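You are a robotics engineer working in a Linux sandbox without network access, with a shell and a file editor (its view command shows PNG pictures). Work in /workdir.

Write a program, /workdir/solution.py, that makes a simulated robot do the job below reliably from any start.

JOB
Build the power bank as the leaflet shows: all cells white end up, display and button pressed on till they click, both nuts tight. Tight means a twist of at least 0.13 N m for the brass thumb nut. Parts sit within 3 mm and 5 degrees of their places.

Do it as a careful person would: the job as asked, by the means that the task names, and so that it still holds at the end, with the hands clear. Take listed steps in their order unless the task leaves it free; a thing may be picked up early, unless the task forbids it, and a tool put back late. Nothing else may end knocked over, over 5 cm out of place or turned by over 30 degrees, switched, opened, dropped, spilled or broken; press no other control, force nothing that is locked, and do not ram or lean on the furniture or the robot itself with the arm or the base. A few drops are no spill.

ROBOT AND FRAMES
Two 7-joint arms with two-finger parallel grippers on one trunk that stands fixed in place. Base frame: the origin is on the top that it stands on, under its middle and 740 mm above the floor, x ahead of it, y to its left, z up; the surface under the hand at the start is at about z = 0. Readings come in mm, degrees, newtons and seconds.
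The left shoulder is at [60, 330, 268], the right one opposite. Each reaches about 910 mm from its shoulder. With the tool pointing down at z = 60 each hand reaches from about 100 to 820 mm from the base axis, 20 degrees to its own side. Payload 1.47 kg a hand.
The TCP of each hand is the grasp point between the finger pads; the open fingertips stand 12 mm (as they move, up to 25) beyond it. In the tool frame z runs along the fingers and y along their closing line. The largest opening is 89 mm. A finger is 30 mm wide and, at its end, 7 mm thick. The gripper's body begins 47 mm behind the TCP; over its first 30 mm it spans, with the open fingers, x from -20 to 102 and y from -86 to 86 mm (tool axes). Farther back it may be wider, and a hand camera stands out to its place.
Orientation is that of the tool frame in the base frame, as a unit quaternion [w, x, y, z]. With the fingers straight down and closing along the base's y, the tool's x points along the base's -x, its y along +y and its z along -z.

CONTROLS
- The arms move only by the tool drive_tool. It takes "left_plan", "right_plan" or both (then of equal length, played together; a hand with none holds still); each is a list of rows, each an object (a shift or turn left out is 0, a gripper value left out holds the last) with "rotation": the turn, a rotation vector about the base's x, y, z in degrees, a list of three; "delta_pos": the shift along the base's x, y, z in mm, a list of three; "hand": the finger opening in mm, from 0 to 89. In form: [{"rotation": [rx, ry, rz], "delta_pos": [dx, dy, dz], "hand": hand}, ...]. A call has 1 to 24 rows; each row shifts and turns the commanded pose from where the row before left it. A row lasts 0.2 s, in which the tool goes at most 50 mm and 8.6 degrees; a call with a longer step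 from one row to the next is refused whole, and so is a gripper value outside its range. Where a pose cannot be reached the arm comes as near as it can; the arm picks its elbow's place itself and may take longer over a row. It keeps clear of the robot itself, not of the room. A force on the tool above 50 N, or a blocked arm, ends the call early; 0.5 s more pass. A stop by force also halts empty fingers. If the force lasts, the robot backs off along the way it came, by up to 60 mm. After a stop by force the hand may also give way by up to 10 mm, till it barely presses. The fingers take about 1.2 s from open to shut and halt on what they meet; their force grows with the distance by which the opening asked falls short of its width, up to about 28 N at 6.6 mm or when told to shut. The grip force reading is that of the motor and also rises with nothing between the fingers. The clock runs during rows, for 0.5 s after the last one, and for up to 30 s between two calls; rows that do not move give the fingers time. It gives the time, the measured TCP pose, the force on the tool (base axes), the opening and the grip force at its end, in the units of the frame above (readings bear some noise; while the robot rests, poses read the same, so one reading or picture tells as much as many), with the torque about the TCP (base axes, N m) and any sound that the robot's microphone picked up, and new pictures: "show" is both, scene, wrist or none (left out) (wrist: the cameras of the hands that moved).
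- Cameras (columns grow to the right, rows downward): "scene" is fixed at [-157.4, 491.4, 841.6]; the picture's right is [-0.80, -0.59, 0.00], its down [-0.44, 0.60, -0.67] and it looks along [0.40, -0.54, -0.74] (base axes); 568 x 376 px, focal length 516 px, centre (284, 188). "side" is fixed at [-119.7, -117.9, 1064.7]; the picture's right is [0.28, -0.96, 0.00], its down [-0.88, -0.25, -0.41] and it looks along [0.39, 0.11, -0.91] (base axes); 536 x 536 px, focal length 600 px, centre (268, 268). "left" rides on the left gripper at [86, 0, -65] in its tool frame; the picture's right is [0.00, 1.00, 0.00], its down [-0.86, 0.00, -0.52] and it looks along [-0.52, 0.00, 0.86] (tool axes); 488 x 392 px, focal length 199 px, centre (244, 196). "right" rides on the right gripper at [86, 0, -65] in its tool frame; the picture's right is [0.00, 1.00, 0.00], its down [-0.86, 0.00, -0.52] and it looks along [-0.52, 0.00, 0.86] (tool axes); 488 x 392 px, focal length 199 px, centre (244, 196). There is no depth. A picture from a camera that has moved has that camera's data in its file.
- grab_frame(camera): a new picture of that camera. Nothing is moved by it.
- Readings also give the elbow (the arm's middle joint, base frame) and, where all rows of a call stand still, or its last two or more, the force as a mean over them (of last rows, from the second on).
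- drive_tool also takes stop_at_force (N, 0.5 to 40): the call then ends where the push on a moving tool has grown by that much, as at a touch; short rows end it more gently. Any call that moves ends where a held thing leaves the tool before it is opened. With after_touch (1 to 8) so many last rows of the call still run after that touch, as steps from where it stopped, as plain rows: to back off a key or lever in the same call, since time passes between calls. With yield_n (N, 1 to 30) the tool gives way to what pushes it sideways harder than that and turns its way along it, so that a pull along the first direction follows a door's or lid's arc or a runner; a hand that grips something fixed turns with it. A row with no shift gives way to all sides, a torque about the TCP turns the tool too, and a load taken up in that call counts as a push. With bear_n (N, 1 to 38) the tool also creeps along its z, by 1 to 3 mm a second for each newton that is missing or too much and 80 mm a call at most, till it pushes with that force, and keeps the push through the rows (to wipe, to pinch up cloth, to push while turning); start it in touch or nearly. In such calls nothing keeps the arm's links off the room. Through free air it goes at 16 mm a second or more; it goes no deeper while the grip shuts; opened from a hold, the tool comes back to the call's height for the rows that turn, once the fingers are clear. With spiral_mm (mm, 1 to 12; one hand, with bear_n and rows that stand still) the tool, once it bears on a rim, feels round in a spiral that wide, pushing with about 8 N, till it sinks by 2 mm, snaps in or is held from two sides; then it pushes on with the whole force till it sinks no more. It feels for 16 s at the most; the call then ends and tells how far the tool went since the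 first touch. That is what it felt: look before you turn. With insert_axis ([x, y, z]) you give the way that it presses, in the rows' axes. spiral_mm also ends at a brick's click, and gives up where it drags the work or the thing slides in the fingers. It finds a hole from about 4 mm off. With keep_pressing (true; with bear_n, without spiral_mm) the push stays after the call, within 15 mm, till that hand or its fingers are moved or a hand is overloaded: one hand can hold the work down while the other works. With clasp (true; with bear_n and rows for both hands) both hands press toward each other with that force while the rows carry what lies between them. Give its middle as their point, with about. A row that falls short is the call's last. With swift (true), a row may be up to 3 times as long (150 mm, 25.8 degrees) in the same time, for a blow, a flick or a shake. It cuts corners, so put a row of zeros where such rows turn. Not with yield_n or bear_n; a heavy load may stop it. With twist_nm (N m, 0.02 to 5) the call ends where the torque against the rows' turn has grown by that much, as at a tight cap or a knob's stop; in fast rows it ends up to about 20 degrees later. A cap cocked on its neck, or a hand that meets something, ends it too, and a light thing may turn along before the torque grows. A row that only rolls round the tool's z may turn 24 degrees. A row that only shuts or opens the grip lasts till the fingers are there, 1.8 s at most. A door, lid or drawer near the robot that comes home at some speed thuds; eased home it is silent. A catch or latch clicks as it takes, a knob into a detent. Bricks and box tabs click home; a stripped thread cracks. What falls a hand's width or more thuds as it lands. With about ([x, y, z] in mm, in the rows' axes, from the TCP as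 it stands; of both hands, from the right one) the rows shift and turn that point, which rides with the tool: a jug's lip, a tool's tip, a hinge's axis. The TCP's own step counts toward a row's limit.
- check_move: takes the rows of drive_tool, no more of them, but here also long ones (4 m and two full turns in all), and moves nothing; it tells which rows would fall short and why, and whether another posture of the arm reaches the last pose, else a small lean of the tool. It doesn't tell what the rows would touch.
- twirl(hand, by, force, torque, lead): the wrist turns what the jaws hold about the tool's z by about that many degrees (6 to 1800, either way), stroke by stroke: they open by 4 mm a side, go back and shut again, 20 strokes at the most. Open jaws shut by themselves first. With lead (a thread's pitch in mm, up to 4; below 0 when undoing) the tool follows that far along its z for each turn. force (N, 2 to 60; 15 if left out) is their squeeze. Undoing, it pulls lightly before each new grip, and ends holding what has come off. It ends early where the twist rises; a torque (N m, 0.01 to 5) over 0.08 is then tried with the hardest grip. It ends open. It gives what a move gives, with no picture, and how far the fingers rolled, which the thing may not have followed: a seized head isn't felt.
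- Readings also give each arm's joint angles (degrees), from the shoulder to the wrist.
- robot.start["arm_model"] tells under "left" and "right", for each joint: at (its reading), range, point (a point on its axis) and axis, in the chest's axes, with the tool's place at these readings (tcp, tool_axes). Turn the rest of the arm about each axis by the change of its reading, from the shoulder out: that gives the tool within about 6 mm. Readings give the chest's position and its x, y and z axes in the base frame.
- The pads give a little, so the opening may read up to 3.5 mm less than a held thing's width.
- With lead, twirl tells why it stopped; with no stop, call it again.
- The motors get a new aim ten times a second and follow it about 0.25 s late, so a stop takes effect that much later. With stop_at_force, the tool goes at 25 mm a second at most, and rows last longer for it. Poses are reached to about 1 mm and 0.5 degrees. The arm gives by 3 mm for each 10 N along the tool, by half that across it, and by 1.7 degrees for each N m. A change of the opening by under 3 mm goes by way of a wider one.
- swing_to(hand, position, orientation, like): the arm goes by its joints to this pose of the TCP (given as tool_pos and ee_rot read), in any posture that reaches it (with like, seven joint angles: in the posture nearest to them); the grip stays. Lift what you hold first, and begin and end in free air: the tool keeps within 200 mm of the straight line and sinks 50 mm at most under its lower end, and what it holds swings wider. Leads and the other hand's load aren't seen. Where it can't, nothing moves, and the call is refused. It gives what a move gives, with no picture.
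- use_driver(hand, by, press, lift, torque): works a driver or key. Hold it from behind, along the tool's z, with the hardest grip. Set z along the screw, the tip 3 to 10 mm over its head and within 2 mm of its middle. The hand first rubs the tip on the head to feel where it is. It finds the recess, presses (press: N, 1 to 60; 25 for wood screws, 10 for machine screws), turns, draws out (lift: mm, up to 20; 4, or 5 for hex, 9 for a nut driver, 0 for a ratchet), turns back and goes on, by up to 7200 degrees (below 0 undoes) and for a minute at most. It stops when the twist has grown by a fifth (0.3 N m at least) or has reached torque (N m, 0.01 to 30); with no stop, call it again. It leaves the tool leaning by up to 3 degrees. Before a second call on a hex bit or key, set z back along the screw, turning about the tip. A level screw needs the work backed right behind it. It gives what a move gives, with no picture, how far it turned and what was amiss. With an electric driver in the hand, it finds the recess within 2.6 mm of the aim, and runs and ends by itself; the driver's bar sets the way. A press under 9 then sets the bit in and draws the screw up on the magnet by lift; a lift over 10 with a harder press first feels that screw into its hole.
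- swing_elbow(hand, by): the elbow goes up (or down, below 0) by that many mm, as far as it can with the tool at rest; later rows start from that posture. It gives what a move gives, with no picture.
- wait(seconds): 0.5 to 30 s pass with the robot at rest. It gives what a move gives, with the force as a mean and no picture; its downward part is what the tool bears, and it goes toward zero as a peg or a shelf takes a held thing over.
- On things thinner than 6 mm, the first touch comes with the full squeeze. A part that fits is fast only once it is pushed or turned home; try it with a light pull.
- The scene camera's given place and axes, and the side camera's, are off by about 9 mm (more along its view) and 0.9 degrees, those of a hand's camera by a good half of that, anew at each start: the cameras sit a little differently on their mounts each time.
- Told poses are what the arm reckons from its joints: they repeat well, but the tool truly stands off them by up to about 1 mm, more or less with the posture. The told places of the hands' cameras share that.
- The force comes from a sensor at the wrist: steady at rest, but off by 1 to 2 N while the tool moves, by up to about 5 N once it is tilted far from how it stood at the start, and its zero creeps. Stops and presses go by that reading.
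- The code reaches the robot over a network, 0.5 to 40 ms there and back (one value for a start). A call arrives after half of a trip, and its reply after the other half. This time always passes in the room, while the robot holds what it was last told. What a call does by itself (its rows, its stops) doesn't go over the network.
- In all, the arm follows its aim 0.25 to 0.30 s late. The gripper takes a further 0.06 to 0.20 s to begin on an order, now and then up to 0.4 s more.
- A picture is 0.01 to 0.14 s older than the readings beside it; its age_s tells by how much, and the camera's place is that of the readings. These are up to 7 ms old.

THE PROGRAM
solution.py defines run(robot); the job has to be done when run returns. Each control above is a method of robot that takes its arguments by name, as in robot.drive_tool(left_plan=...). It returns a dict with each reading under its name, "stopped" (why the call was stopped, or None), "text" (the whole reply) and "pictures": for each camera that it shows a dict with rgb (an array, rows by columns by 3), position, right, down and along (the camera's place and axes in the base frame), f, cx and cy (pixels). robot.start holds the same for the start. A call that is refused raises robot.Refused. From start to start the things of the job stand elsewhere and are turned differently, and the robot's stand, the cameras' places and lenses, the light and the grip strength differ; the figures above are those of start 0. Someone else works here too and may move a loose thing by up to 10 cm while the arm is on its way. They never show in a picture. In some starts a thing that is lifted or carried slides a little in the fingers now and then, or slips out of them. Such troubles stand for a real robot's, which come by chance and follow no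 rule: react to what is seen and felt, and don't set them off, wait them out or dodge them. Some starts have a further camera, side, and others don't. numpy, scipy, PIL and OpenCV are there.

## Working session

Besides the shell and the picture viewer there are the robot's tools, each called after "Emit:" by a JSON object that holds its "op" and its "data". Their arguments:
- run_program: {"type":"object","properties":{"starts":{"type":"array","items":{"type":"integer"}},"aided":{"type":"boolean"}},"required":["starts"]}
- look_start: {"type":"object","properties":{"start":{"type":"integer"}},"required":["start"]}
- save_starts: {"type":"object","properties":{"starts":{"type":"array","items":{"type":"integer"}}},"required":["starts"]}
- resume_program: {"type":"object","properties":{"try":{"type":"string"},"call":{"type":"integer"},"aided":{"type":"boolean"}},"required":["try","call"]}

Start 0 reads:
time: 0.0
left_tool_pos: [321.7, 222.9, 374.9]
left_ee_rot: [0.0, 0.001, 1.0, 0.0]
left_ft_force: [0.0, 0.0, 0.0]
left_ft_torque: [0.0, 0.0, 0.0]
left_gripper_width: 88.8
left_grasp_force: 0.1
left_joint angles: [64.9, -43.2, -25.7, 124.3, -17.3, 95.7, -136.2]
left_elbow: [9.9, 489.9, 513.9]
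right_tool_pos: [388.3, -49.6, 327.6]
right_ee_rot: [0.0, 0.0, 1.0, 0.0]
right_ft_force: [0.0, 0.0, 0.0]
right_ft_torque: [0.0, 0.0, 0.0]
right_gripper_width: 88.8
right_grasp_force: 0.0
right_joint angles: [36.6, -9.3, 3.6, 110.6, 0.6, 78.6, -140.0]
right_elbow: [61.9, -325.1, 566.2]
chest position: [-0.1, -0.2, 267.9]
chest axes: [[1.0, -0.0002, 0.0], [0.0002, 1.0, 0.0], [0.0, 0.0, 1.0]]
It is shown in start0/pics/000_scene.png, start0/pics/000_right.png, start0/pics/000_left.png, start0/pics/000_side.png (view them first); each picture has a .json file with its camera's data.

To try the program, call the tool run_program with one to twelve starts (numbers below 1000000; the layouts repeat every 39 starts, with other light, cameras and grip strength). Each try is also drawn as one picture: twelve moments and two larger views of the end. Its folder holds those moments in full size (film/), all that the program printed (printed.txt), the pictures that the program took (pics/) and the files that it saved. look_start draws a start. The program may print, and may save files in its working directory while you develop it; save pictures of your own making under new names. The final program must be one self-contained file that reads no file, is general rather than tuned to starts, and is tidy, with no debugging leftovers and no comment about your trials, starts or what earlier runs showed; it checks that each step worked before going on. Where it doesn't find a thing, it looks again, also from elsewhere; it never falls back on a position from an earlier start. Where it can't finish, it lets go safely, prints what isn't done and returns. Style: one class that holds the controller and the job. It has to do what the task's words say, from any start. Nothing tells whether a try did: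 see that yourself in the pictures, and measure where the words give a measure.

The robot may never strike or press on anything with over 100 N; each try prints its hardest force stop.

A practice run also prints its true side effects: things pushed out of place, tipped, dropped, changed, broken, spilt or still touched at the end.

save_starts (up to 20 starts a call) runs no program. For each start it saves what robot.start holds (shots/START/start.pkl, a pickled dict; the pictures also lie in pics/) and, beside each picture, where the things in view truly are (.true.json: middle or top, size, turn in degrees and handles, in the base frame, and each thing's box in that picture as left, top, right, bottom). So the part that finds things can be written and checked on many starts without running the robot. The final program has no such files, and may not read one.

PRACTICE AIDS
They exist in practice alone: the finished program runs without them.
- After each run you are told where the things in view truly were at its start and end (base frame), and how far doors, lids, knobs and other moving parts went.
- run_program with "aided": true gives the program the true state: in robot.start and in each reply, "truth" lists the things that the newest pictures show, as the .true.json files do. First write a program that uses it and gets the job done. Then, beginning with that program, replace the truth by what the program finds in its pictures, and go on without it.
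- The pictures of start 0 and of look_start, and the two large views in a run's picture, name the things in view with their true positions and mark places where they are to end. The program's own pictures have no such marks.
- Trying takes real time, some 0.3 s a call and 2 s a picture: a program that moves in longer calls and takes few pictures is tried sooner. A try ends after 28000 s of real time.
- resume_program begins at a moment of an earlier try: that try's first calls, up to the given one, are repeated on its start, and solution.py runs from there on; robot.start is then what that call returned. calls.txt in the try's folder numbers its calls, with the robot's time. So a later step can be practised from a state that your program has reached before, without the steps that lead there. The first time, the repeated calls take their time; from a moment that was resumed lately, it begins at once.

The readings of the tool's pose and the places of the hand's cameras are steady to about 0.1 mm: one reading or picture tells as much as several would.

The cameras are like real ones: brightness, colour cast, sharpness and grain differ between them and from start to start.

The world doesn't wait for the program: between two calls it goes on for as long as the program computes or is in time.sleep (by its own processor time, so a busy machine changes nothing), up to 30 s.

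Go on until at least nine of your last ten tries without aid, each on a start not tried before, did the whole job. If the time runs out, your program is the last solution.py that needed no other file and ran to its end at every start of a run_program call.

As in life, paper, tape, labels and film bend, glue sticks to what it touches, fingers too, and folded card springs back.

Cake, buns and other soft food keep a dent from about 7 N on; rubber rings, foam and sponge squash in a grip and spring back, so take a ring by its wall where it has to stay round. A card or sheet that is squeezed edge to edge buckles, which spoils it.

```bash
cd /workdir; ls -laR . | head -50; cat start0/pics/*.json; nproc; free -g; python3 -V; pip list 2>/dev/null
```

```text
.:
total 16
drwxr-xr-x  4 agent agent 4096 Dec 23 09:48 .
drwxr-xr-x 22 root  root  4096 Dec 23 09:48 ..
drwxr-xr-x  2 agent agent 4096 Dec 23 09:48 pics
drwxr-xr-x  3 agent agent 4096 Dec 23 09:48 start0

./pics:
total 8
drwxr-xr-x 2 agent agent 4096 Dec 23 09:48 .
drwxr-xr-x 4 agent agent 4096 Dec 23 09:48 ..

./start0:
total 12
drwxr-xr-x 3 agent agent 4096 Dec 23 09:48 .
drwxr-xr-x 4 agent agent 4096 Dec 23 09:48 ..
drwxr-xr-x 2 agent agent 4096 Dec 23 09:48 pics

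./start0/pics:
total 1252
drwxr-xr-x 2 agent agent   4096 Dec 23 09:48 .
drwxr-xr-x 3 agent agent   4096 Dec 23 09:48 ..
-rw-r--r-- 1 agent agent    193 Jan  1  1970 000_left.json
-rw-r--r-- 1 agent agent 310480 Jan  1  1970 000_left.png
-rw-r--r-- 1 agent agent    193 Jan  1  1970 000_right.json
-rw-r--r-- 1 agent agent 234964 Jan  1  1970 000_right.png
-rw-r--r-- 1 agent agent    196 Jan  1  1970 000_scene.json
-rw-r--r-- 1 agent agent 313195 Jan  1  1970 000_scene.png
-rw-r--r-- 1 agent agent    197 Jan  1  1970 000_side.json
-rw-r--r-- 1 agent agent 391446 Jan  1  1970 000_side.png
{"position": [234.3, 222.7, 439.3], "right": [-0.0001, 1.0, -0.0013], "down": [0.8559, 0.0007, 0.5172], "along": [0.5172, -0.001, -0.8559], "f": 199.4, "cx": 244.0, "cy": 196.0, "age_s": 0.036}{"position": [300.7, -50.8, 392.0], "right": [-0.0014, 1.0, -0.0002], "down": [0.8556, 0.0013, 0.5177], "along": [0.5177, 0.0006, -0.8556], "f": 199.4, "cx": 244.0, "cy": 196.0, "age_s": 0.035}{"position": [-157.4, 491.4, 841.6], "right": [-0.8039, -0.5948, 0.0], "down": [-0.4411, 0.5962, -0.6708], "along": [0.399, -0.5393, -0.7416], "f": 516.5, "cx": 284.0, "cy": 188.0, "age_s": 0.062}{"position": [-119.7, -117.9, 1064.7], "right": [0.275, -0.9614, 0.0], "down": [-0.8786, -0.2513, -0.4061], "along": [0.3905, 0.1117, -0.9138], "f": 599.5, "cx": 268.0, "cy": 268.0, "age_s": 0.117}2
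               total        used        free      shared  buff/cache   available
Mem:               3           0           3           0           0           3
Swap:              0           0           0
Python 3.13.15
```

View /workdir/start0/pics/000_scene.png

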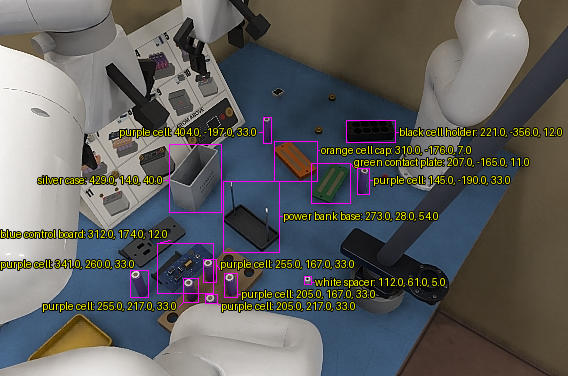

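View /workdir/start0/pics/000_side.png

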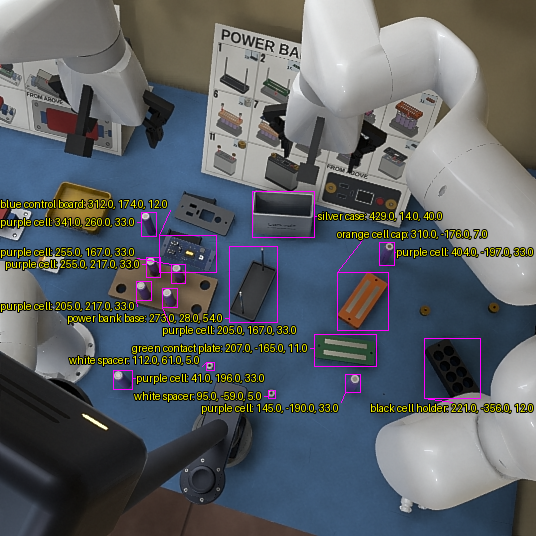

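View /workdir/start0/pics/000_left.png

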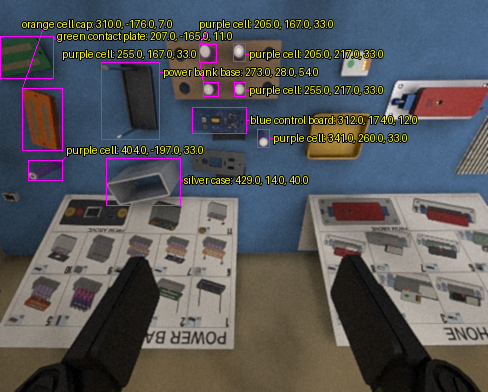

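View /workdir/start0/pics/000_right.png

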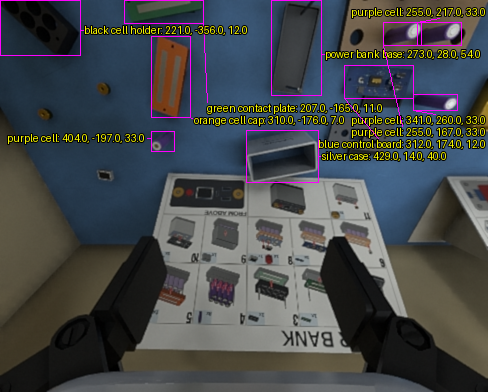

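Emit:
{"op": "save_starts", "data": {"starts": [0,1,2,3,4,5,6,7,8,9,10,11,12,13,14,15,16,17,18,19]}}

```text
shots/0: start.pkl, pics/000_scene.true.json, pics/000_right.true.json, pics/000_left.true.json, pics/000_side.true.json
shots/1: start.pkl, pics/000_scene.true.json, pics/000_right.true.json, pics/000_left.true.json, pics/000_side.true.json
shots/2: start.pkl, pics/000_scene.true.json, pics/000_right.true.json, pics/000_left.true.json, pics/000_side.true.json
shots/3: start.pkl, pics/000_scene.true.json, pics/000_right.true.json, pics/000_left.true.json, pics/000_side.true.json
shots/4: start.pkl, pics/000_scene.true.json, pics/000_right.true.json, pics/000_left.true.json, pics/000_side.true.json
shots/5: start.pkl, pics/000_scene.true.json, pics/000_right.true.json, pics/000_left.true.json, pics/000_side.true.json
shots/6: start.pkl, pics/000_scene.true.json, pics/000_right.true.json, pics/000_left.true.json, pics/000_side.true.json
shots/7: start.pkl, pics/000_scene.true.json, pics/000_right.true.json, pics/000_left.true.json, pics/000_side.true.json
shots/8: start.pkl, pics/000_scene.true.json, pics/000_right.true.json, pics/000_left.true.json, pics/000_side.true.json
shots/9: start.pkl, pics/000_scene.true.json, pics/000_right.true.json, pics/000_left.true.json, pics/000_side.true.json
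shots/10: start.pkl, pics/000_scene.true.json, pics/000_right.true.json, pics/000_left.true.json, pics/000_side.true.json
shots/11: start.pkl, pics/000_scene.true.json, pics/000_right.true.json, pics/000_left.true.json, pics/000_side.true.json
shots/12: start.pkl, pics/000_scene.true.json, pics/000_right.true.json, pics/000_left.true.json, pics/000_side.true.json
shots/13: start.pkl, pics/000_scene.true.json, pics/000_right.true.json, pics/000_left.true.json, pics/000_side.true.json
shots/14: start.pkl, pics/000_scene.true.json, pics/000_right.true.json, pics/000_left.true.json, pics/000_side.true.json
shots/15: start.pkl, pics/000_scene.true.json, pics/000_right.true.json, pics/000_left.true.json, pics/000_side.true.json
shots/16: start.pkl, pics/000_scene.true.json, pics/000_right.true.json, pics/000_left.true.json, pics/000_side.true.json
shots/17: start.pkl, pics/000_scene.true.json, pics/000_right.true.json, pics/000_left.true.json, pics/000_side.true.json
shots/18: start.pkl, pics/000_scene.true.json, pics/000_right.true.json, pics/000_left.true.json, pics/000_side.true.json
shots/19: start.pkl, pics/000_scene.true.json, pics/000_right.true.json, pics/000_left.true.json, pics/000_side.true.json
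```

Emit:
{"op": "save_starts", "data": {"starts": [20,21,22,23,24,25,26,27,28,29,30,31,32,33,34,35,36,37,38]}}

```text
shots/20: start.pkl, pics/000_scene.true.json, pics/000_right.true.json, pics/000_left.true.json, pics/000_side.true.json
shots/21: start.pkl, pics/000_scene.true.json, pics/000_right.true.json, pics/000_left.true.json, pics/000_side.true.json
shots/22: start.pkl, pics/000_scene.true.json, pics/000_right.true.json, pics/000_left.true.json, pics/000_side.true.json
shots/23: start.pkl, pics/000_scene.true.json, pics/000_right.true.json, pics/000_left.true.json, pics/000_side.true.json
shots/24: start.pkl, pics/000_scene.true.json, pics/000_right.true.json, pics/000_left.true.json, pics/000_side.true.json
shots/25: start.pkl, pics/000_scene.true.json, pics/000_right.true.json, pics/000_left.true.json, pics/000_side.true.json
shots/26: start.pkl, pics/000_scene.true.json, pics/000_right.true.json, pics/000_left.true.json, pics/000_side.true.json
shots/27: start.pkl, pics/000_scene.true.json, pics/000_right.true.json, pics/000_left.true.json, pics/000_side.true.json
shots/28: start.pkl, pics/000_scene.true.json, pics/000_right.true.json, pics/000_left.true.json, pics/000_side.true.json
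shots/29: start.pkl, pics/000_scene.true.json, pics/000_right.true.json, pics/000_left.true.json, pics/000_side.true.json
shots/30: start.pkl, pics/000_scene.true.json, pics/000_right.true.json, pics/000_left.true.json, pics/000_side.true.json
shots/31: start.pkl, pics/000_scene.true.json, pics/000_right.true.json, pics/000_left.true.json, pics/000_side.true.json
shots/32: start.pkl, pics/000_scene.true.json, pics/000_right.true.json, pics/000_left.true.json, pics/000_side.true.json
shots/33: start.pkl, pics/000_scene.true.json, pics/000_right.true.json, pics/000_left.true.json, pics/000_side.true.json
shots/34: start.pkl, pics/000_scene.true.json, pics/000_right.true.json, pics/000_left.true.json, pics/000_side.true.json
shots/35: start.pkl, pics/000_scene.true.json, pics/000_right.true.json, pics/000_left.true.json, pics/000_side.true.json
shots/36: start.pkl, pics/000_scene.true.json, pics/000_right.true.json, pics/000_left.true.json, pics/000_side.true.json
shots/37: start.pkl, pics/000_scene.true.json, pics/000_right.true.json, pics/000_left.true.json, pics/000_side.true.json
shots/38: start.pkl, pics/000_scene.true.json, pics/000_right.true.json, pics/000_left.true.json, pics/000_side.true.json
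```

```bash
cd /workdir; ls -la shots/0 shots/0/pics; for f in shots/0/pics/*.true.json; do echo $f; cat $f; echo; done; python3 -c "
import pickle
s=pickle.load(open('shots/0/start.pkl','rb'))
for k,v in s.items():
    if k=='pictures':
        for c,p in v.items(): print(c,{a:(b if a!='rgb' else b.shape) for a,b in p.items()})
    else: print(k,repr(v))
"; python3 -c "
import numpy,scipy,cv2,PIL;print(numpy.__version__,scipy.__version__,cv2.__version__,PIL.__version__)"; which gcc g++ cc; python3 -c "import matplotlib"
```

```text
shots/0:
total 2608
drwxr-xr-x  3 agent agent    4096 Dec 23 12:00 .
drwxr-xr-x 41 agent agent    4096 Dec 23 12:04 ..
drwxr-xr-x  2 agent agent    4096 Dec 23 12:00 pics
-rw-r--r--  1 agent agent 2655387 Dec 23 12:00 start.pkl

shots/0/pics:
total 1244
drwxr-xr-x 2 agent agent   4096 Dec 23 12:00 .
drwxr-xr-x 3 agent agent   4096 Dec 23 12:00 ..
-rw-r--r-- 1 agent agent    193 Jan  1  1970 000_left.json
-rw-r--r-- 1 agent agent 307944 Jan  1  1970 000_left.png
-rw-r--r-- 1 agent agent   2555 Jan  1  1970 000_left.true.json
-rw-r--r-- 1 agent agent    193 Jan  1  1970 000_right.json
-rw-r--r-- 1 agent agent 227831 Jan  1  1970 000_right.png
-rw-r--r-- 1 agent agent   2525 Jan  1  1970 000_right.true.json
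-rw-r--r-- 1 agent agent    196 Jan  1  1970 000_scene.json
-rw-r--r-- 1 agent agent 306854 Jan  1  1970 000_scene.png
-rw-r--r-- 1 agent agent   2661 Jan  1  1970 000_scene.true.json
-rw-r--r-- 1 agent agent    197 Jan  1  1970 000_side.json
-rw-r--r-- 1 agent agent 383332 Jan  1  1970 000_side.png
-rw-r--r-- 1 agent agent   2719 Jan  1  1970 000_side.true.json
shots/0/pics/000_left.true.json
{"time_s": 0.0, "things": [{"name": "power bank base", "centre": [273.0, 28.0, 54.0], "size": [114.0, 52.0, 108.0], "yaw": 173.0, "tilt": 0, "foot_top_z": [0.0, 108.0], "box": [101, 62, 159, 139]}, {"name": "green contact plate", "centre": [207.0, -165.0, 11.0], "size": [107.0, 45.0, 5.0], "yaw": -82.0, "tilt": 0, "foot_top_z": [8.0, 13.0], "box": [0, 36, 53, 78]}, {"name": "black cell holder", "centre": [221.0, -356.0, 12.0], "size": [107.0, 45.0, 24.0], "yaw": -139.0, "tilt": 0, "foot_top_z": [0.0, 24.0]}, {"name": "purple cell", "centre": [341.0, 260.0, 33.0], "size": [18.0, 18.0, 65.0], "yaw": -32.0, "tilt": 0, "foot_top_z": [0.0, 65.0], "box": [257, 129, 269, 147]}, {"name": "purple cell", "centre": [255.0, 217.0, 33.0], "size": [18.0, 18.0, 65.0], "yaw": -43.0, "tilt": 0, "foot_top_z": [0.0, 65.0], "box": [234, 82, 245, 96]}, {"name": "purple cell", "centre": [255.0, 167.0, 33.0], "size": [18.0, 18.0, 65.0], "yaw": 4.0, "tilt": 0, "foot_top_z": [0.0, 65.0], "box": [203, 82, 218, 96]}, {"name": "purple cell", "centre": [404.0, -197.0, 33.0], "size": [18.0, 18.0, 65.0], "yaw": -111.0, "tilt": 0, "foot_top_z": [0.0, 65.0], "box": [28, 160, 62, 180]}, {"name": "purple cell", "centre": [41.0, 196.0, 33.0], "size": [18.0, 18.0, 65.0], "yaw": 104.0, "tilt": 0, "foot_top_z": [0.0, 65.0]}, {"name": "purple cell", "centre": [205.0, 217.0, 33.0], "size": [18.0, 18.0, 65.0], "yaw": 145.0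, "tilt": 0, "foot_top_z": [0.0, 65.0], "box": [233, 43, 245, 61]}, {"name": "purple cell", "centre": [205.0, 167.0, 33.0], "size": [18.0, 18.0, 65.0], "yaw": -168.0, "tilt": 0, "foot_top_z": [0.0, 65.0], "box": [199, 44, 216, 62]}, {"name": "purple cell", "centre": [145.0, -190.0, 33.0], "size": [18.0, 18.0, 65.0], "yaw": 46.0, "tilt": 0, "foot_top_z": [0.0, 65.0]}, {"name": "orange cell cap", "centre": [310.0, -176.0, 7.0], "size": [107.0, 45.0, 14.0], "yaw": 161.0, "tilt": 0, "foot_top_z": [0.0, 14.0], "box": [22, 88, 62, 150]}, {"name": "white spacer", "centre": [112.0, 61.0, 5.0], "size": [12.0, 12.0, 10.0], "yaw": -139.0, "tilt": 0, "foot_top_z": [0.0, 10.0]}, {"name": "white spacer", "centre": [95.0, -59.0, 5.0], "size": [12.0, 12.0, 10.0], "yaw": 71.0, "tilt": 0, "foot_top_z": [0.0, 10.0]}, {"name": "blue control board", "centre": [312.0, 174.0, 12.0], "size": [106.0, 43.0, 14.0], "yaw": -94.0, "tilt": 12, "foot_top_z": [0.0, 24.0], "box": [192, 107, 246, 133]}, {"name": "silver case", "centre": [429.0, 14.0, 40.0], "size": [114.0, 52.0, 80.0], "yaw": -78.0, "tilt": 0, "foot_top_z": [0.0, 80.0], "box": [106, 158, 180, 205]}]}
shots/0/pics/000_right.true.json
{"time_s": 0.0, "things": [{"name": "power bank base", "centre": [273.0, 28.0, 54.0], "size": [114.0, 52.0, 108.0], "yaw": 173.0, "tilt": 0, "foot_top_z": [0.0, 108.0], "box": [271, 0, 321, 95]}, {"name": "green contact plate", "centre": [207.0, -165.0, 11.0], "size": [107.0, 45.0, 5.0], "yaw": -82.0, "tilt": 0, "foot_top_z": [8.0, 13.0], "box": [124, 0, 203, 23]}, {"name": "black cell holder", "centre": [221.0, -356.0, 12.0], "size": [107.0, 45.0, 24.0], "yaw": -139.0, "tilt": 0, "foot_top_z": [0.0, 24.0], "box": [0, 0, 80, 55]}, {"name": "purple cell", "centre": [341.0, 260.0, 33.0], "size": [18.0, 18.0, 65.0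], "yaw": -32.0, "tilt": 0, "foot_top_z": [0.0, 65.0], "box": [413, 94, 457, 110]}, {"name": "purple cell", "centre": [255.0, 217.0, 33.0], "size": [18.0, 18.0, 65.0], "yaw": -43.0, "tilt": 0, "foot_top_z": [0.0, 65.0], "box": [417, 22, 461, 45]}, {"name": "purple cell", "centre": [255.0, 167.0, 33.0], "size": [18.0, 18.0, 65.0], "yaw": 4.0, "tilt": 0, "foot_top_z": [0.0, 65.0], "box": [383, 22, 421, 45]}, {"name": "purple cell", "centre": [404.0, -197.0, 33.0], "size": [18.0, 18.0, 65.0], "yaw": -111.0, "tilt": 0, "foot_top_z": [0.0, 65.0], "box": [151, 131, 174, 151]}, {"name": "purple cell", "centre": [41.0, 196.0, 33.0], "size": [18.0, 18.0, 65.0], "yaw": 104.0, "tilt": 0, "foot_top_z": [0.0, 65.0]}, {"name": "purple cell", "centre": [205.0, 217.0, 33.0], "size": [18.0, 18.0, 65.0], "yaw": 145.0, "tilt": 0, "foot_top_z": [0.0, 65.0]}, {"name": "purple cell", "centre": [205.0, 167.0, 33.0], "size": [18.0, 18.0, 65.0], "yaw": -168.0, "tilt": 0, "foot_top_z": [0.0, 65.0]}, {"name": "purple cell", "centre": [145.0, -190.0, 33.0], "size": [18.0, 18.0, 65.0], "yaw": 46.0, "tilt": 0, "foot_top_z": [0.0, 65.0]}, {"name": "orange cell cap", "centre": [310.0, -176.0, 7.0], "size": [107.0, 45.0, 14.0], "yaw": 161.0, "tilt": 0, "foot_top_z": [0.0, 14.0], "box": [151, 36, 190, 117]}, {"name": "white spacer", "centre": [112.0, 61.0, 5.0], "size": [12.0, 12.0, 10.0], "yaw": -139.0, "tilt": 0, "foot_top_z": [0.0, 10.0]}, {"name": "white spacer", "centre": [95.0, -59.0, 5.0], "size": [12.0, 12.0, 10.0], "yaw": 71.0, "tilt": 0, "foot_top_z": [0.0, 10.0]}, {"name": "blue control board", "centre": [312.0, 174.0, 12.0], "size": [106.0, 43.0, 14.0], "yaw": -94.0, "tilt": 12, "foot_top_z": [0.0, 24.0], "box": [344, 65, 413, 98]}, {"name": "silver case", "centre": [429.0, 14.0, 40.0], "size":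 [114.0, 52.0, 80.0], "yaw": -78.0, "tilt": 0, "foot_top_z": [0.0, 80.0], "box": [246, 130, 318, 182]}]}
shots/0/pics/000_scene.true.json
{"time_s": 0.0, "things": [{"name": "power bank base", "centre": [273.0, 28.0, 54.0], "size": [114.0, 52.0, 108.0], "yaw": 173.0, "tilt": 0, "foot_top_z": [0.0, 108.0], "box": [223, 181, 279, 252]}, {"name": "green contact plate", "centre": [207.0, -165.0, 11.0], "size": [107.0, 45.0, 5.0], "yaw": -82.0, "tilt": 0, "foot_top_z": [8.0, 13.0], "box": [311, 163, 350, 203]}, {"name": "black cell holder", "centre": [221.0, -356.0, 12.0], "size": [107.0, 45.0, 24.0], "yaw": -139.0, "tilt": 0, "foot_top_z": [0.0, 24.0], "box": [346, 120, 395, 142]}, {"name": "purple cell", "centre": [341.0, 260.0, 33.0], "size": [18.0, 18.0, 65.0], "yaw": -32.0, "tilt": 0, "foot_top_z": [0.0, 65.0], "box": [130, 270, 148, 297]}, {"name": "purple cell", "centre": [255.0, 217.0, 33.0], "size": [18.0, 18.0, 65.0], "yaw": -43.0, "tilt": 0, "foot_top_z": [0.0, 65.0], "box": [183, 278, 198, 302]}, {"name": "purple cell", "centre": [255.0, 167.0, 33.0], "size": [18.0, 18.0, 65.0], "yaw": 4.0, "tilt": 0, "foot_top_z": [0.0, 65.0], "box": [203, 259, 216, 282]}, {"name": "purple cell", "centre": [404.0, -197.0, 33.0], "size": [18.0, 18.0, 65.0], "yaw": -111.0, "tilt": 0, "foot_top_z": [0.0, 65.0], "box": [263, 117, 271, 143]}, {"name": "purple cell", "centre": [41.0, 196.0, 33.0], "size": [18.0, 18.0, 65.0], "yaw": 104.0, "tilt": 0, "foot_top_z": [0.0, 65.0]}, {"name": "purple cell", "centre": [205.0, 217.0, 33.0], "size": [18.0, 18.0, 65.0], "yaw": 145.0, "tilt": 0, "foot_top_z": [0.0, 65.0], "box": [205, 294, 217, 303]}, {"name": "purple cell", "centre": [205.0, 167.0, 33.0], "size": [18.0, 18.0, 65.0], "yaw": -168.0, "tilt": 0, "foot_top_z": [0.0, 65.0], "box": [224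, 273, 237, 297]}, {"name": "purple cell", "centre": [145.0, -190.0, 33.0], "size": [18.0, 18.0, 65.0], "yaw": 46.0, "tilt": 0, "foot_top_z": [0.0, 65.0], "box": [357, 168, 369, 194]}, {"name": "orange cell cap", "centre": [310.0, -176.0, 7.0], "size": [107.0, 45.0, 14.0], "yaw": 161.0, "tilt": 0, "foot_top_z": [0.0, 14.0], "box": [274, 141, 317, 181]}, {"name": "white spacer", "centre": [112.0, 61.0, 5.0], "size": [12.0, 12.0, 10.0], "yaw": -139.0, "tilt": 0, "foot_top_z": [0.0, 10.0], "box": [304, 276, 311, 284]}, {"name": "white spacer", "centre": [95.0, -59.0, 5.0], "size": [12.0, 12.0, 10.0], "yaw": 71.0, "tilt": 0, "foot_top_z": [0.0, 10.0]}, {"name": "blue control board", "centre": [312.0, 174.0, 12.0], "size": [106.0, 43.0, 14.0], "yaw": -94.0, "tilt": 12, "foot_top_z": [0.0, 24.0], "box": [157, 243, 213, 293]}, {"name": "silver case", "centre": [429.0, 14.0, 40.0], "size": [114.0, 52.0, 80.0], "yaw": -78.0, "tilt": 0, "foot_top_z": [0.0, 80.0], "box": [169, 144, 221, 212]}]}
shots/0/pics/000_side.true.json
{"time_s": 0.0, "things": [{"name": "power bank base", "centre": [273.0, 28.0, 54.0], "size": [114.0, 52.0, 108.0], "yaw": 173.0, "tilt": 0, "foot_top_z": [0.0, 108.0], "box": [229, 246, 277, 322]}, {"name": "green contact plate", "centre": [207.0, -165.0, 11.0], "size": [107.0, 45.0, 5.0], "yaw": -82.0, "tilt": 0, "foot_top_z": [8.0, 13.0], "box": [314, 334, 376, 366]}, {"name": "black cell holder", "centre": [221.0, -356.0, 12.0], "size": [107.0, 45.0, 24.0], "yaw": -139.0, "tilt": 0, "foot_top_z": [0.0, 24.0], "box": [424, 338, 480, 398]}, {"name": "purple cell", "centre": [341.0, 260.0, 33.0], "size": [18.0, 18.0, 65.0], "yaw": -32.0, "tilt": 0, "foot_top_z": [0.0, 65.0], "box": [141, 212, 156, 236]}, {"name": "purple cell", "centre": [255.0, 217.0, 33.0],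 "size": [18.0, 18.0, 65.0], "yaw": -43.0, "tilt": 0, "foot_top_z": [0.0, 65.0], "box": [146, 257, 160, 277]}, {"name": "purple cell", "centre": [255.0, 167.0, 33.0], "size": [18.0, 18.0, 65.0], "yaw": 4.0, "tilt": 0, "foot_top_z": [0.0, 65.0], "box": [171, 264, 185, 283]}, {"name": "purple cell", "centre": [404.0, -197.0, 33.0], "size": [18.0, 18.0, 65.0], "yaw": -111.0, "tilt": 0, "foot_top_z": [0.0, 65.0], "box": [379, 242, 394, 265]}, {"name": "purple cell", "centre": [41.0, 196.0, 33.0], "size": [18.0, 18.0, 65.0], "yaw": 104.0, "tilt": 0, "foot_top_z": [0.0, 65.0], "box": [113, 370, 132, 389]}, {"name": "purple cell", "centre": [205.0, 217.0, 33.0], "size": [18.0, 18.0, 65.0], "yaw": 145.0, "tilt": 0, "foot_top_z": [0.0, 65.0], "box": [136, 281, 151, 300]}, {"name": "purple cell", "centre": [205.0, 167.0, 33.0], "size": [18.0, 18.0, 65.0], "yaw": -168.0, "tilt": 0, "foot_top_z": [0.0, 65.0], "box": [162, 288, 177, 307]}, {"name": "purple cell", "centre": [145.0, -190.0, 33.0], "size": [18.0, 18.0, 65.0], "yaw": 46.0, "tilt": 0, "foot_top_z": [0.0, 65.0], "box": [345, 374, 360, 392]}, {"name": "orange cell cap", "centre": [310.0, -176.0, 7.0], "size": [107.0, 45.0, 14.0], "yaw": 161.0, "tilt": 0, "foot_top_z": [0.0, 14.0], "box": [337, 272, 388, 330]}, {"name": "white spacer", "centre": [112.0, 61.0, 5.0], "size": [12.0, 12.0, 10.0], "yaw": -139.0, "tilt": 0, "foot_top_z": [0.0, 10.0], "box": [206, 362, 214, 370]}, {"name": "white spacer", "centre": [95.0, -59.0, 5.0], "size": [12.0, 12.0, 10.0], "yaw": 71.0, "tilt": 0, "foot_top_z": [0.0, 10.0], "box": [268, 390, 275, 398]}, {"name": "blue control board", "centre": [312.0, 174.0, 12.0], "size": [106.0, 43.0, 14.0], "yaw": -94.0, "tilt": 12, "foot_top_z": [0.0, 24.0], "box": [159, 235, 216, 272]}, {"name": "silver case",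 "centre": [429.0, 14.0, 40.0], "size": [114.0, 52.0, 80.0], "yaw": -78.0, "tilt": 0, "foot_top_z": [0.0, 80.0], "box": [252, 191, 314, 237]}]}
stopped None
text 'time: 0.0\nleft_tool_pos: [321.7, 222.9, 374.9]\nleft_ee_rot: [0.0, 0.001, 1.0, 0.0]\nleft_ft_force: [0.0, 0.0, 0.0]\nleft_ft_torque: [0.0, 0.0, 0.0]\nleft_gripper_width: 88.8\nleft_grasp_force: 0.1\nleft_joint angles: [64.9, -43.2, -25.7, 124.3, -17.3, 95.7, -136.2]\nleft_elbow: [9.9, 489.9, 513.9]\nright_tool_pos: [388.3, -49.6, 327.6]\nright_ee_rot: [0.0, 0.0, 1.0, 0.0]\nright_ft_force: [0.0, 0.0, 0.0]\nright_ft_torque: [0.0, 0.0, 0.0]\nright_gripper_width: 88.8\nright_grasp_force: 0.0\nright_joint angles: [36.6, -9.3, 3.6, 110.6, 0.6, 78.6, -140.0]\nright_elbow: [61.9, -325.1, 566.2]\nchest position: [-0.1, -0.2, 267.9]\nchest axes: [[1.0, -0.0002, 0.0], [0.0002, 1.0, 0.0], [0.0, 0.0, 1.0]]'
time 0.0
left_tool_pos [321.7, 222.9, 374.9]
left_ee_rot [0.0, 0.001, 1.0, 0.0]
left_ft_force [0.0, 0.0, 0.0]
left_ft_torque [0.0, 0.0, 0.0]
left_gripper_width 88.8
left_grasp_force 0.1
left_joint angles [64.9, -43.2, -25.7, 124.3, -17.3, 95.7, -136.2]
left_elbow [9.9, 489.9, 513.9]
right_tool_pos [388.3, -49.6, 327.6]
right_ee_rot [0.0, 0.0, 1.0, 0.0]
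right_ft_force [0.0, 0.0, 0.0]
right_ft_torque [0.0, 0.0, 0.0]
right_gripper_width 88.8
right_grasp_force 0.0
right_joint angles [36.6, -9.3, 3.6, 110.6, 0.6, 78.6, -140.0]
right_elbow [61.9, -325.1, 566.2]
chest position [-0.1, -0.2, 267.9]
chest axes [[1.0, -0.0002, 0.0], [0.0002, 1.0, 0.0], [0.0, 0.0, 1.0]]
scene {'position': array([-157.4,  491.4,  841.6]), 'right': array([-0.8039, -0.5948,  0.    ]), 'down': array([-0.4411,  0.5962, -0.6708]), 'along': array([ 0.399 , -0.5393, -0.7416]), 'f': 516.5, 'cx': 284.0, 'cy': 188.0, 'age_s': 0.062, 'rgb': (376, 568, 3)}
right {'position': array([300.7, -50.8, 392. ]), 'right': array([-1.4e-03,  1.0e+00, -2.0e-04]), 'down': array([0.8556, 0.0013, 0.5177]), 'along': array([ 5.177e-01,  6.000e-04, -8.556e-01]), 'f': 199.4, 'cx': 244.0, 'cy': 196.0, 'age_s': 0.035, 'rgb': (392, 488, 3)}
left {'position': array([234.3, 222.7, 439.3]), 'right': array([-1.0e-04,  1.0e+00, -1.3e-03]), 'down': array([8.559e-01, 7.000e-04, 5.172e-01]), 'along': array([ 0.5172, -0.001 , -0.8559]), 'f': 199.4, 'cx': 244.0, 'cy': 196.0, 'age_s': 0.036, 'rgb': (392, 488, 3)}
side {'position': array([-119.7, -117.9, 1064.7]), 'right': array([ 0.275 , -0.9614,  0.    ]), 'down': array([-0.8786, -0.2513, -0.4061]), 'along': array([ 0.3905,  0.1117, -0.9138]), 'f': 599.5, 'cx': 268.0, 'cy': 268.0, 'age_s': 0.117, 'rgb': (536, 536, 3)}
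arm_model {'left': {'at': [64.89, -43.21, -25.67, 124.29, -17.32, 95.67, -136.24], 'range': [[-175.0, 175.0], [-116.0, 118.0], [-175.0, 175.0], [-3.0, 181.0], [-175.0, 175.0], [-95.0, 178.0], [-175.0, 175.0]], 'point': [[60.0, 330.0, 0.0], [60.0, 330.0, 0.0], [-25.1, 511.7, 213.6], [10.1, 490.1, 246.0], [266.7, 275.9, 353.6], [266.7, 275.9, 353.6], [321.6, 223.2, 256.6]], 'axis': [[0.0, 0.0, -1.0], [0.9055, 0.4244, 0.0], [0.2906, -0.62, -0.7288], [0.6821, 0.6684, -0.2966], [-0.7181, 0.6888, -0.0993], [0.6922, 0.7217, -0.0004], [-0.0001, 0.0007, 1.0]], 'slides': [False, False, False, False, False, False, False], 'tcp': [321.6, 223.2, 106.8], 'tool_axes': [[-1.0, 0.0008, -0.0001], [0.0008, 1.0, -0.0007], [0.0001, -0.0007, -1.0]]}, 'right': {'at': [36.58, -9.28, 3.58, 110.58, 0.57, 78.65, -140.02], 'range': [[-175.0, 175.0], [-116.0, 118.0], [-175.0, 175.0], [-3.0, 181.0], [-175.0, 175.0], [-95.0, 178.0], [-175.0, 175.0]], 'point': [[60.0, -330.0, 0.0], [60.0, -330.0, 0.0], [22.1, -358.2, 289.2], [61.6, -324.7, 297.7], [330.1, -98.5, 306.4], [330.1, -98.5, 306.4], [388.3, -49.6, 209.4]], 'axis': [[0.0, 0.0, 1.0], [-0.5959, 0.8031, 0.0], [-0.1295, -0.0961, 0.9869], [-0.6442, 0.7648, -0.0101], [0.7512, 0.6302, -0.1963], [-0.6428, 0.7661, -0.0003], [0.0006, 0.0001, -1.0]], 'slides': [False, False, False, False, False, False, False], 'tcp': [388.4, -49.6, 59.7], 'tool_axes': [[-1.0, -0.0004, -0.0006], [-0.0004, 1.0, 0.0001], [0.0006, 0.0001, -1.0]]}}
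2.3.5 1.16.1 4.12.0 12.3.0which: no gcc in (/usr/local/sbin:/usr/local/bin:/usr/sbin:/usr/bin:/sbin:/bin)
which: no g++ in (/usr/local/sbin:/usr/local/bin:/usr/sbin:/usr/bin:/sbin:/bin)
which: no cc in (/usr/local/sbin:/usr/local/bin:/usr/sbin:/usr/bin:/sbin:/bin)
Traceback (most recent call last):
  File "<string>", line 1, in <module>
    import matplotlib
ModuleNotFoundError: No module named 'matplotlib'
```

```bash
cd /workdir; mkdir -p v; cat > tools.py <<'E'
import cv2, numpy as np, glob, json, pickle, sys
def montage(ims, cols, out, scale=1.0, labels=None):
    ims=[cv2.imread(i) if isinstance(i,str) else i for i in ims]
    ims=[cv2.resize(i,None,fx=scale,fy=scale,interpolation=cv2.INTER_CUBIC if scale>1 else cv2.INTER_AREA) if scale!=1 else i.copy() for i in ims]
    h=max(i.shape[0] for i in ims); w=max(i.shape[1] for i in ims)
    rows=(len(ims)+cols-1)//cols
    M=np.zeros((rows*h,cols*w,3),np.uint8)
    for k,i in enumerate(ims):
        if labels: cv2.putText(i,str(labels[k]),(4,16),0,0.55,(0,255,255),2)
        M[k//cols*h:k//cols*h+i.shape[0],k%cols*w:k%cols*w+i.shape[1]]=i
    cv2.imwrite(out,M)
def crop(f,box,s):
    i=cv2.imread(f) if isinstance(f,str) else f
    return cv2.resize(i[box[1]:box[3],box[0]:box[2]],None,fx=s,fy=s,interpolation=cv2.INTER_CUBIC)
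E
python3 -c "
from tools import *
import os
print([ (s,os.path.exists(f'shots/{s}/pics/000_side.png')) for s in range(39)])
montage([f'shots/{s}/pics/000_scene.png' for s in range(12)],3,'v/a.png',labels=list(range(12)))
montage([f'shots/{s}/pics/000_side.png' for s in range(1,7)],3,'v/b.png',labels=list(range(1,7)))
cv2.imwrite('v/c.png',crop('shots/0/pics/000_side.png',(0,0,536,420),3))
"
```

```text
[(0, True), (1, True), (2, True), (3, True), (4, True), (5, True), (6, True), (7, True), (8, True), (9, True), (10, True), (11, True), (12, True), (13, True), (14, True), (15, True), (16, True), (17, True), (18, True), (19, True), (20, True), (21, True), (22, True), (23, True), (24, True), (25, True), (26, True), (27, True), (28, True), (29, True), (30, True), (31, True), (32, True), (33, True), (34, True), (35, True), (36, True), (37, True), (38, True)]
```

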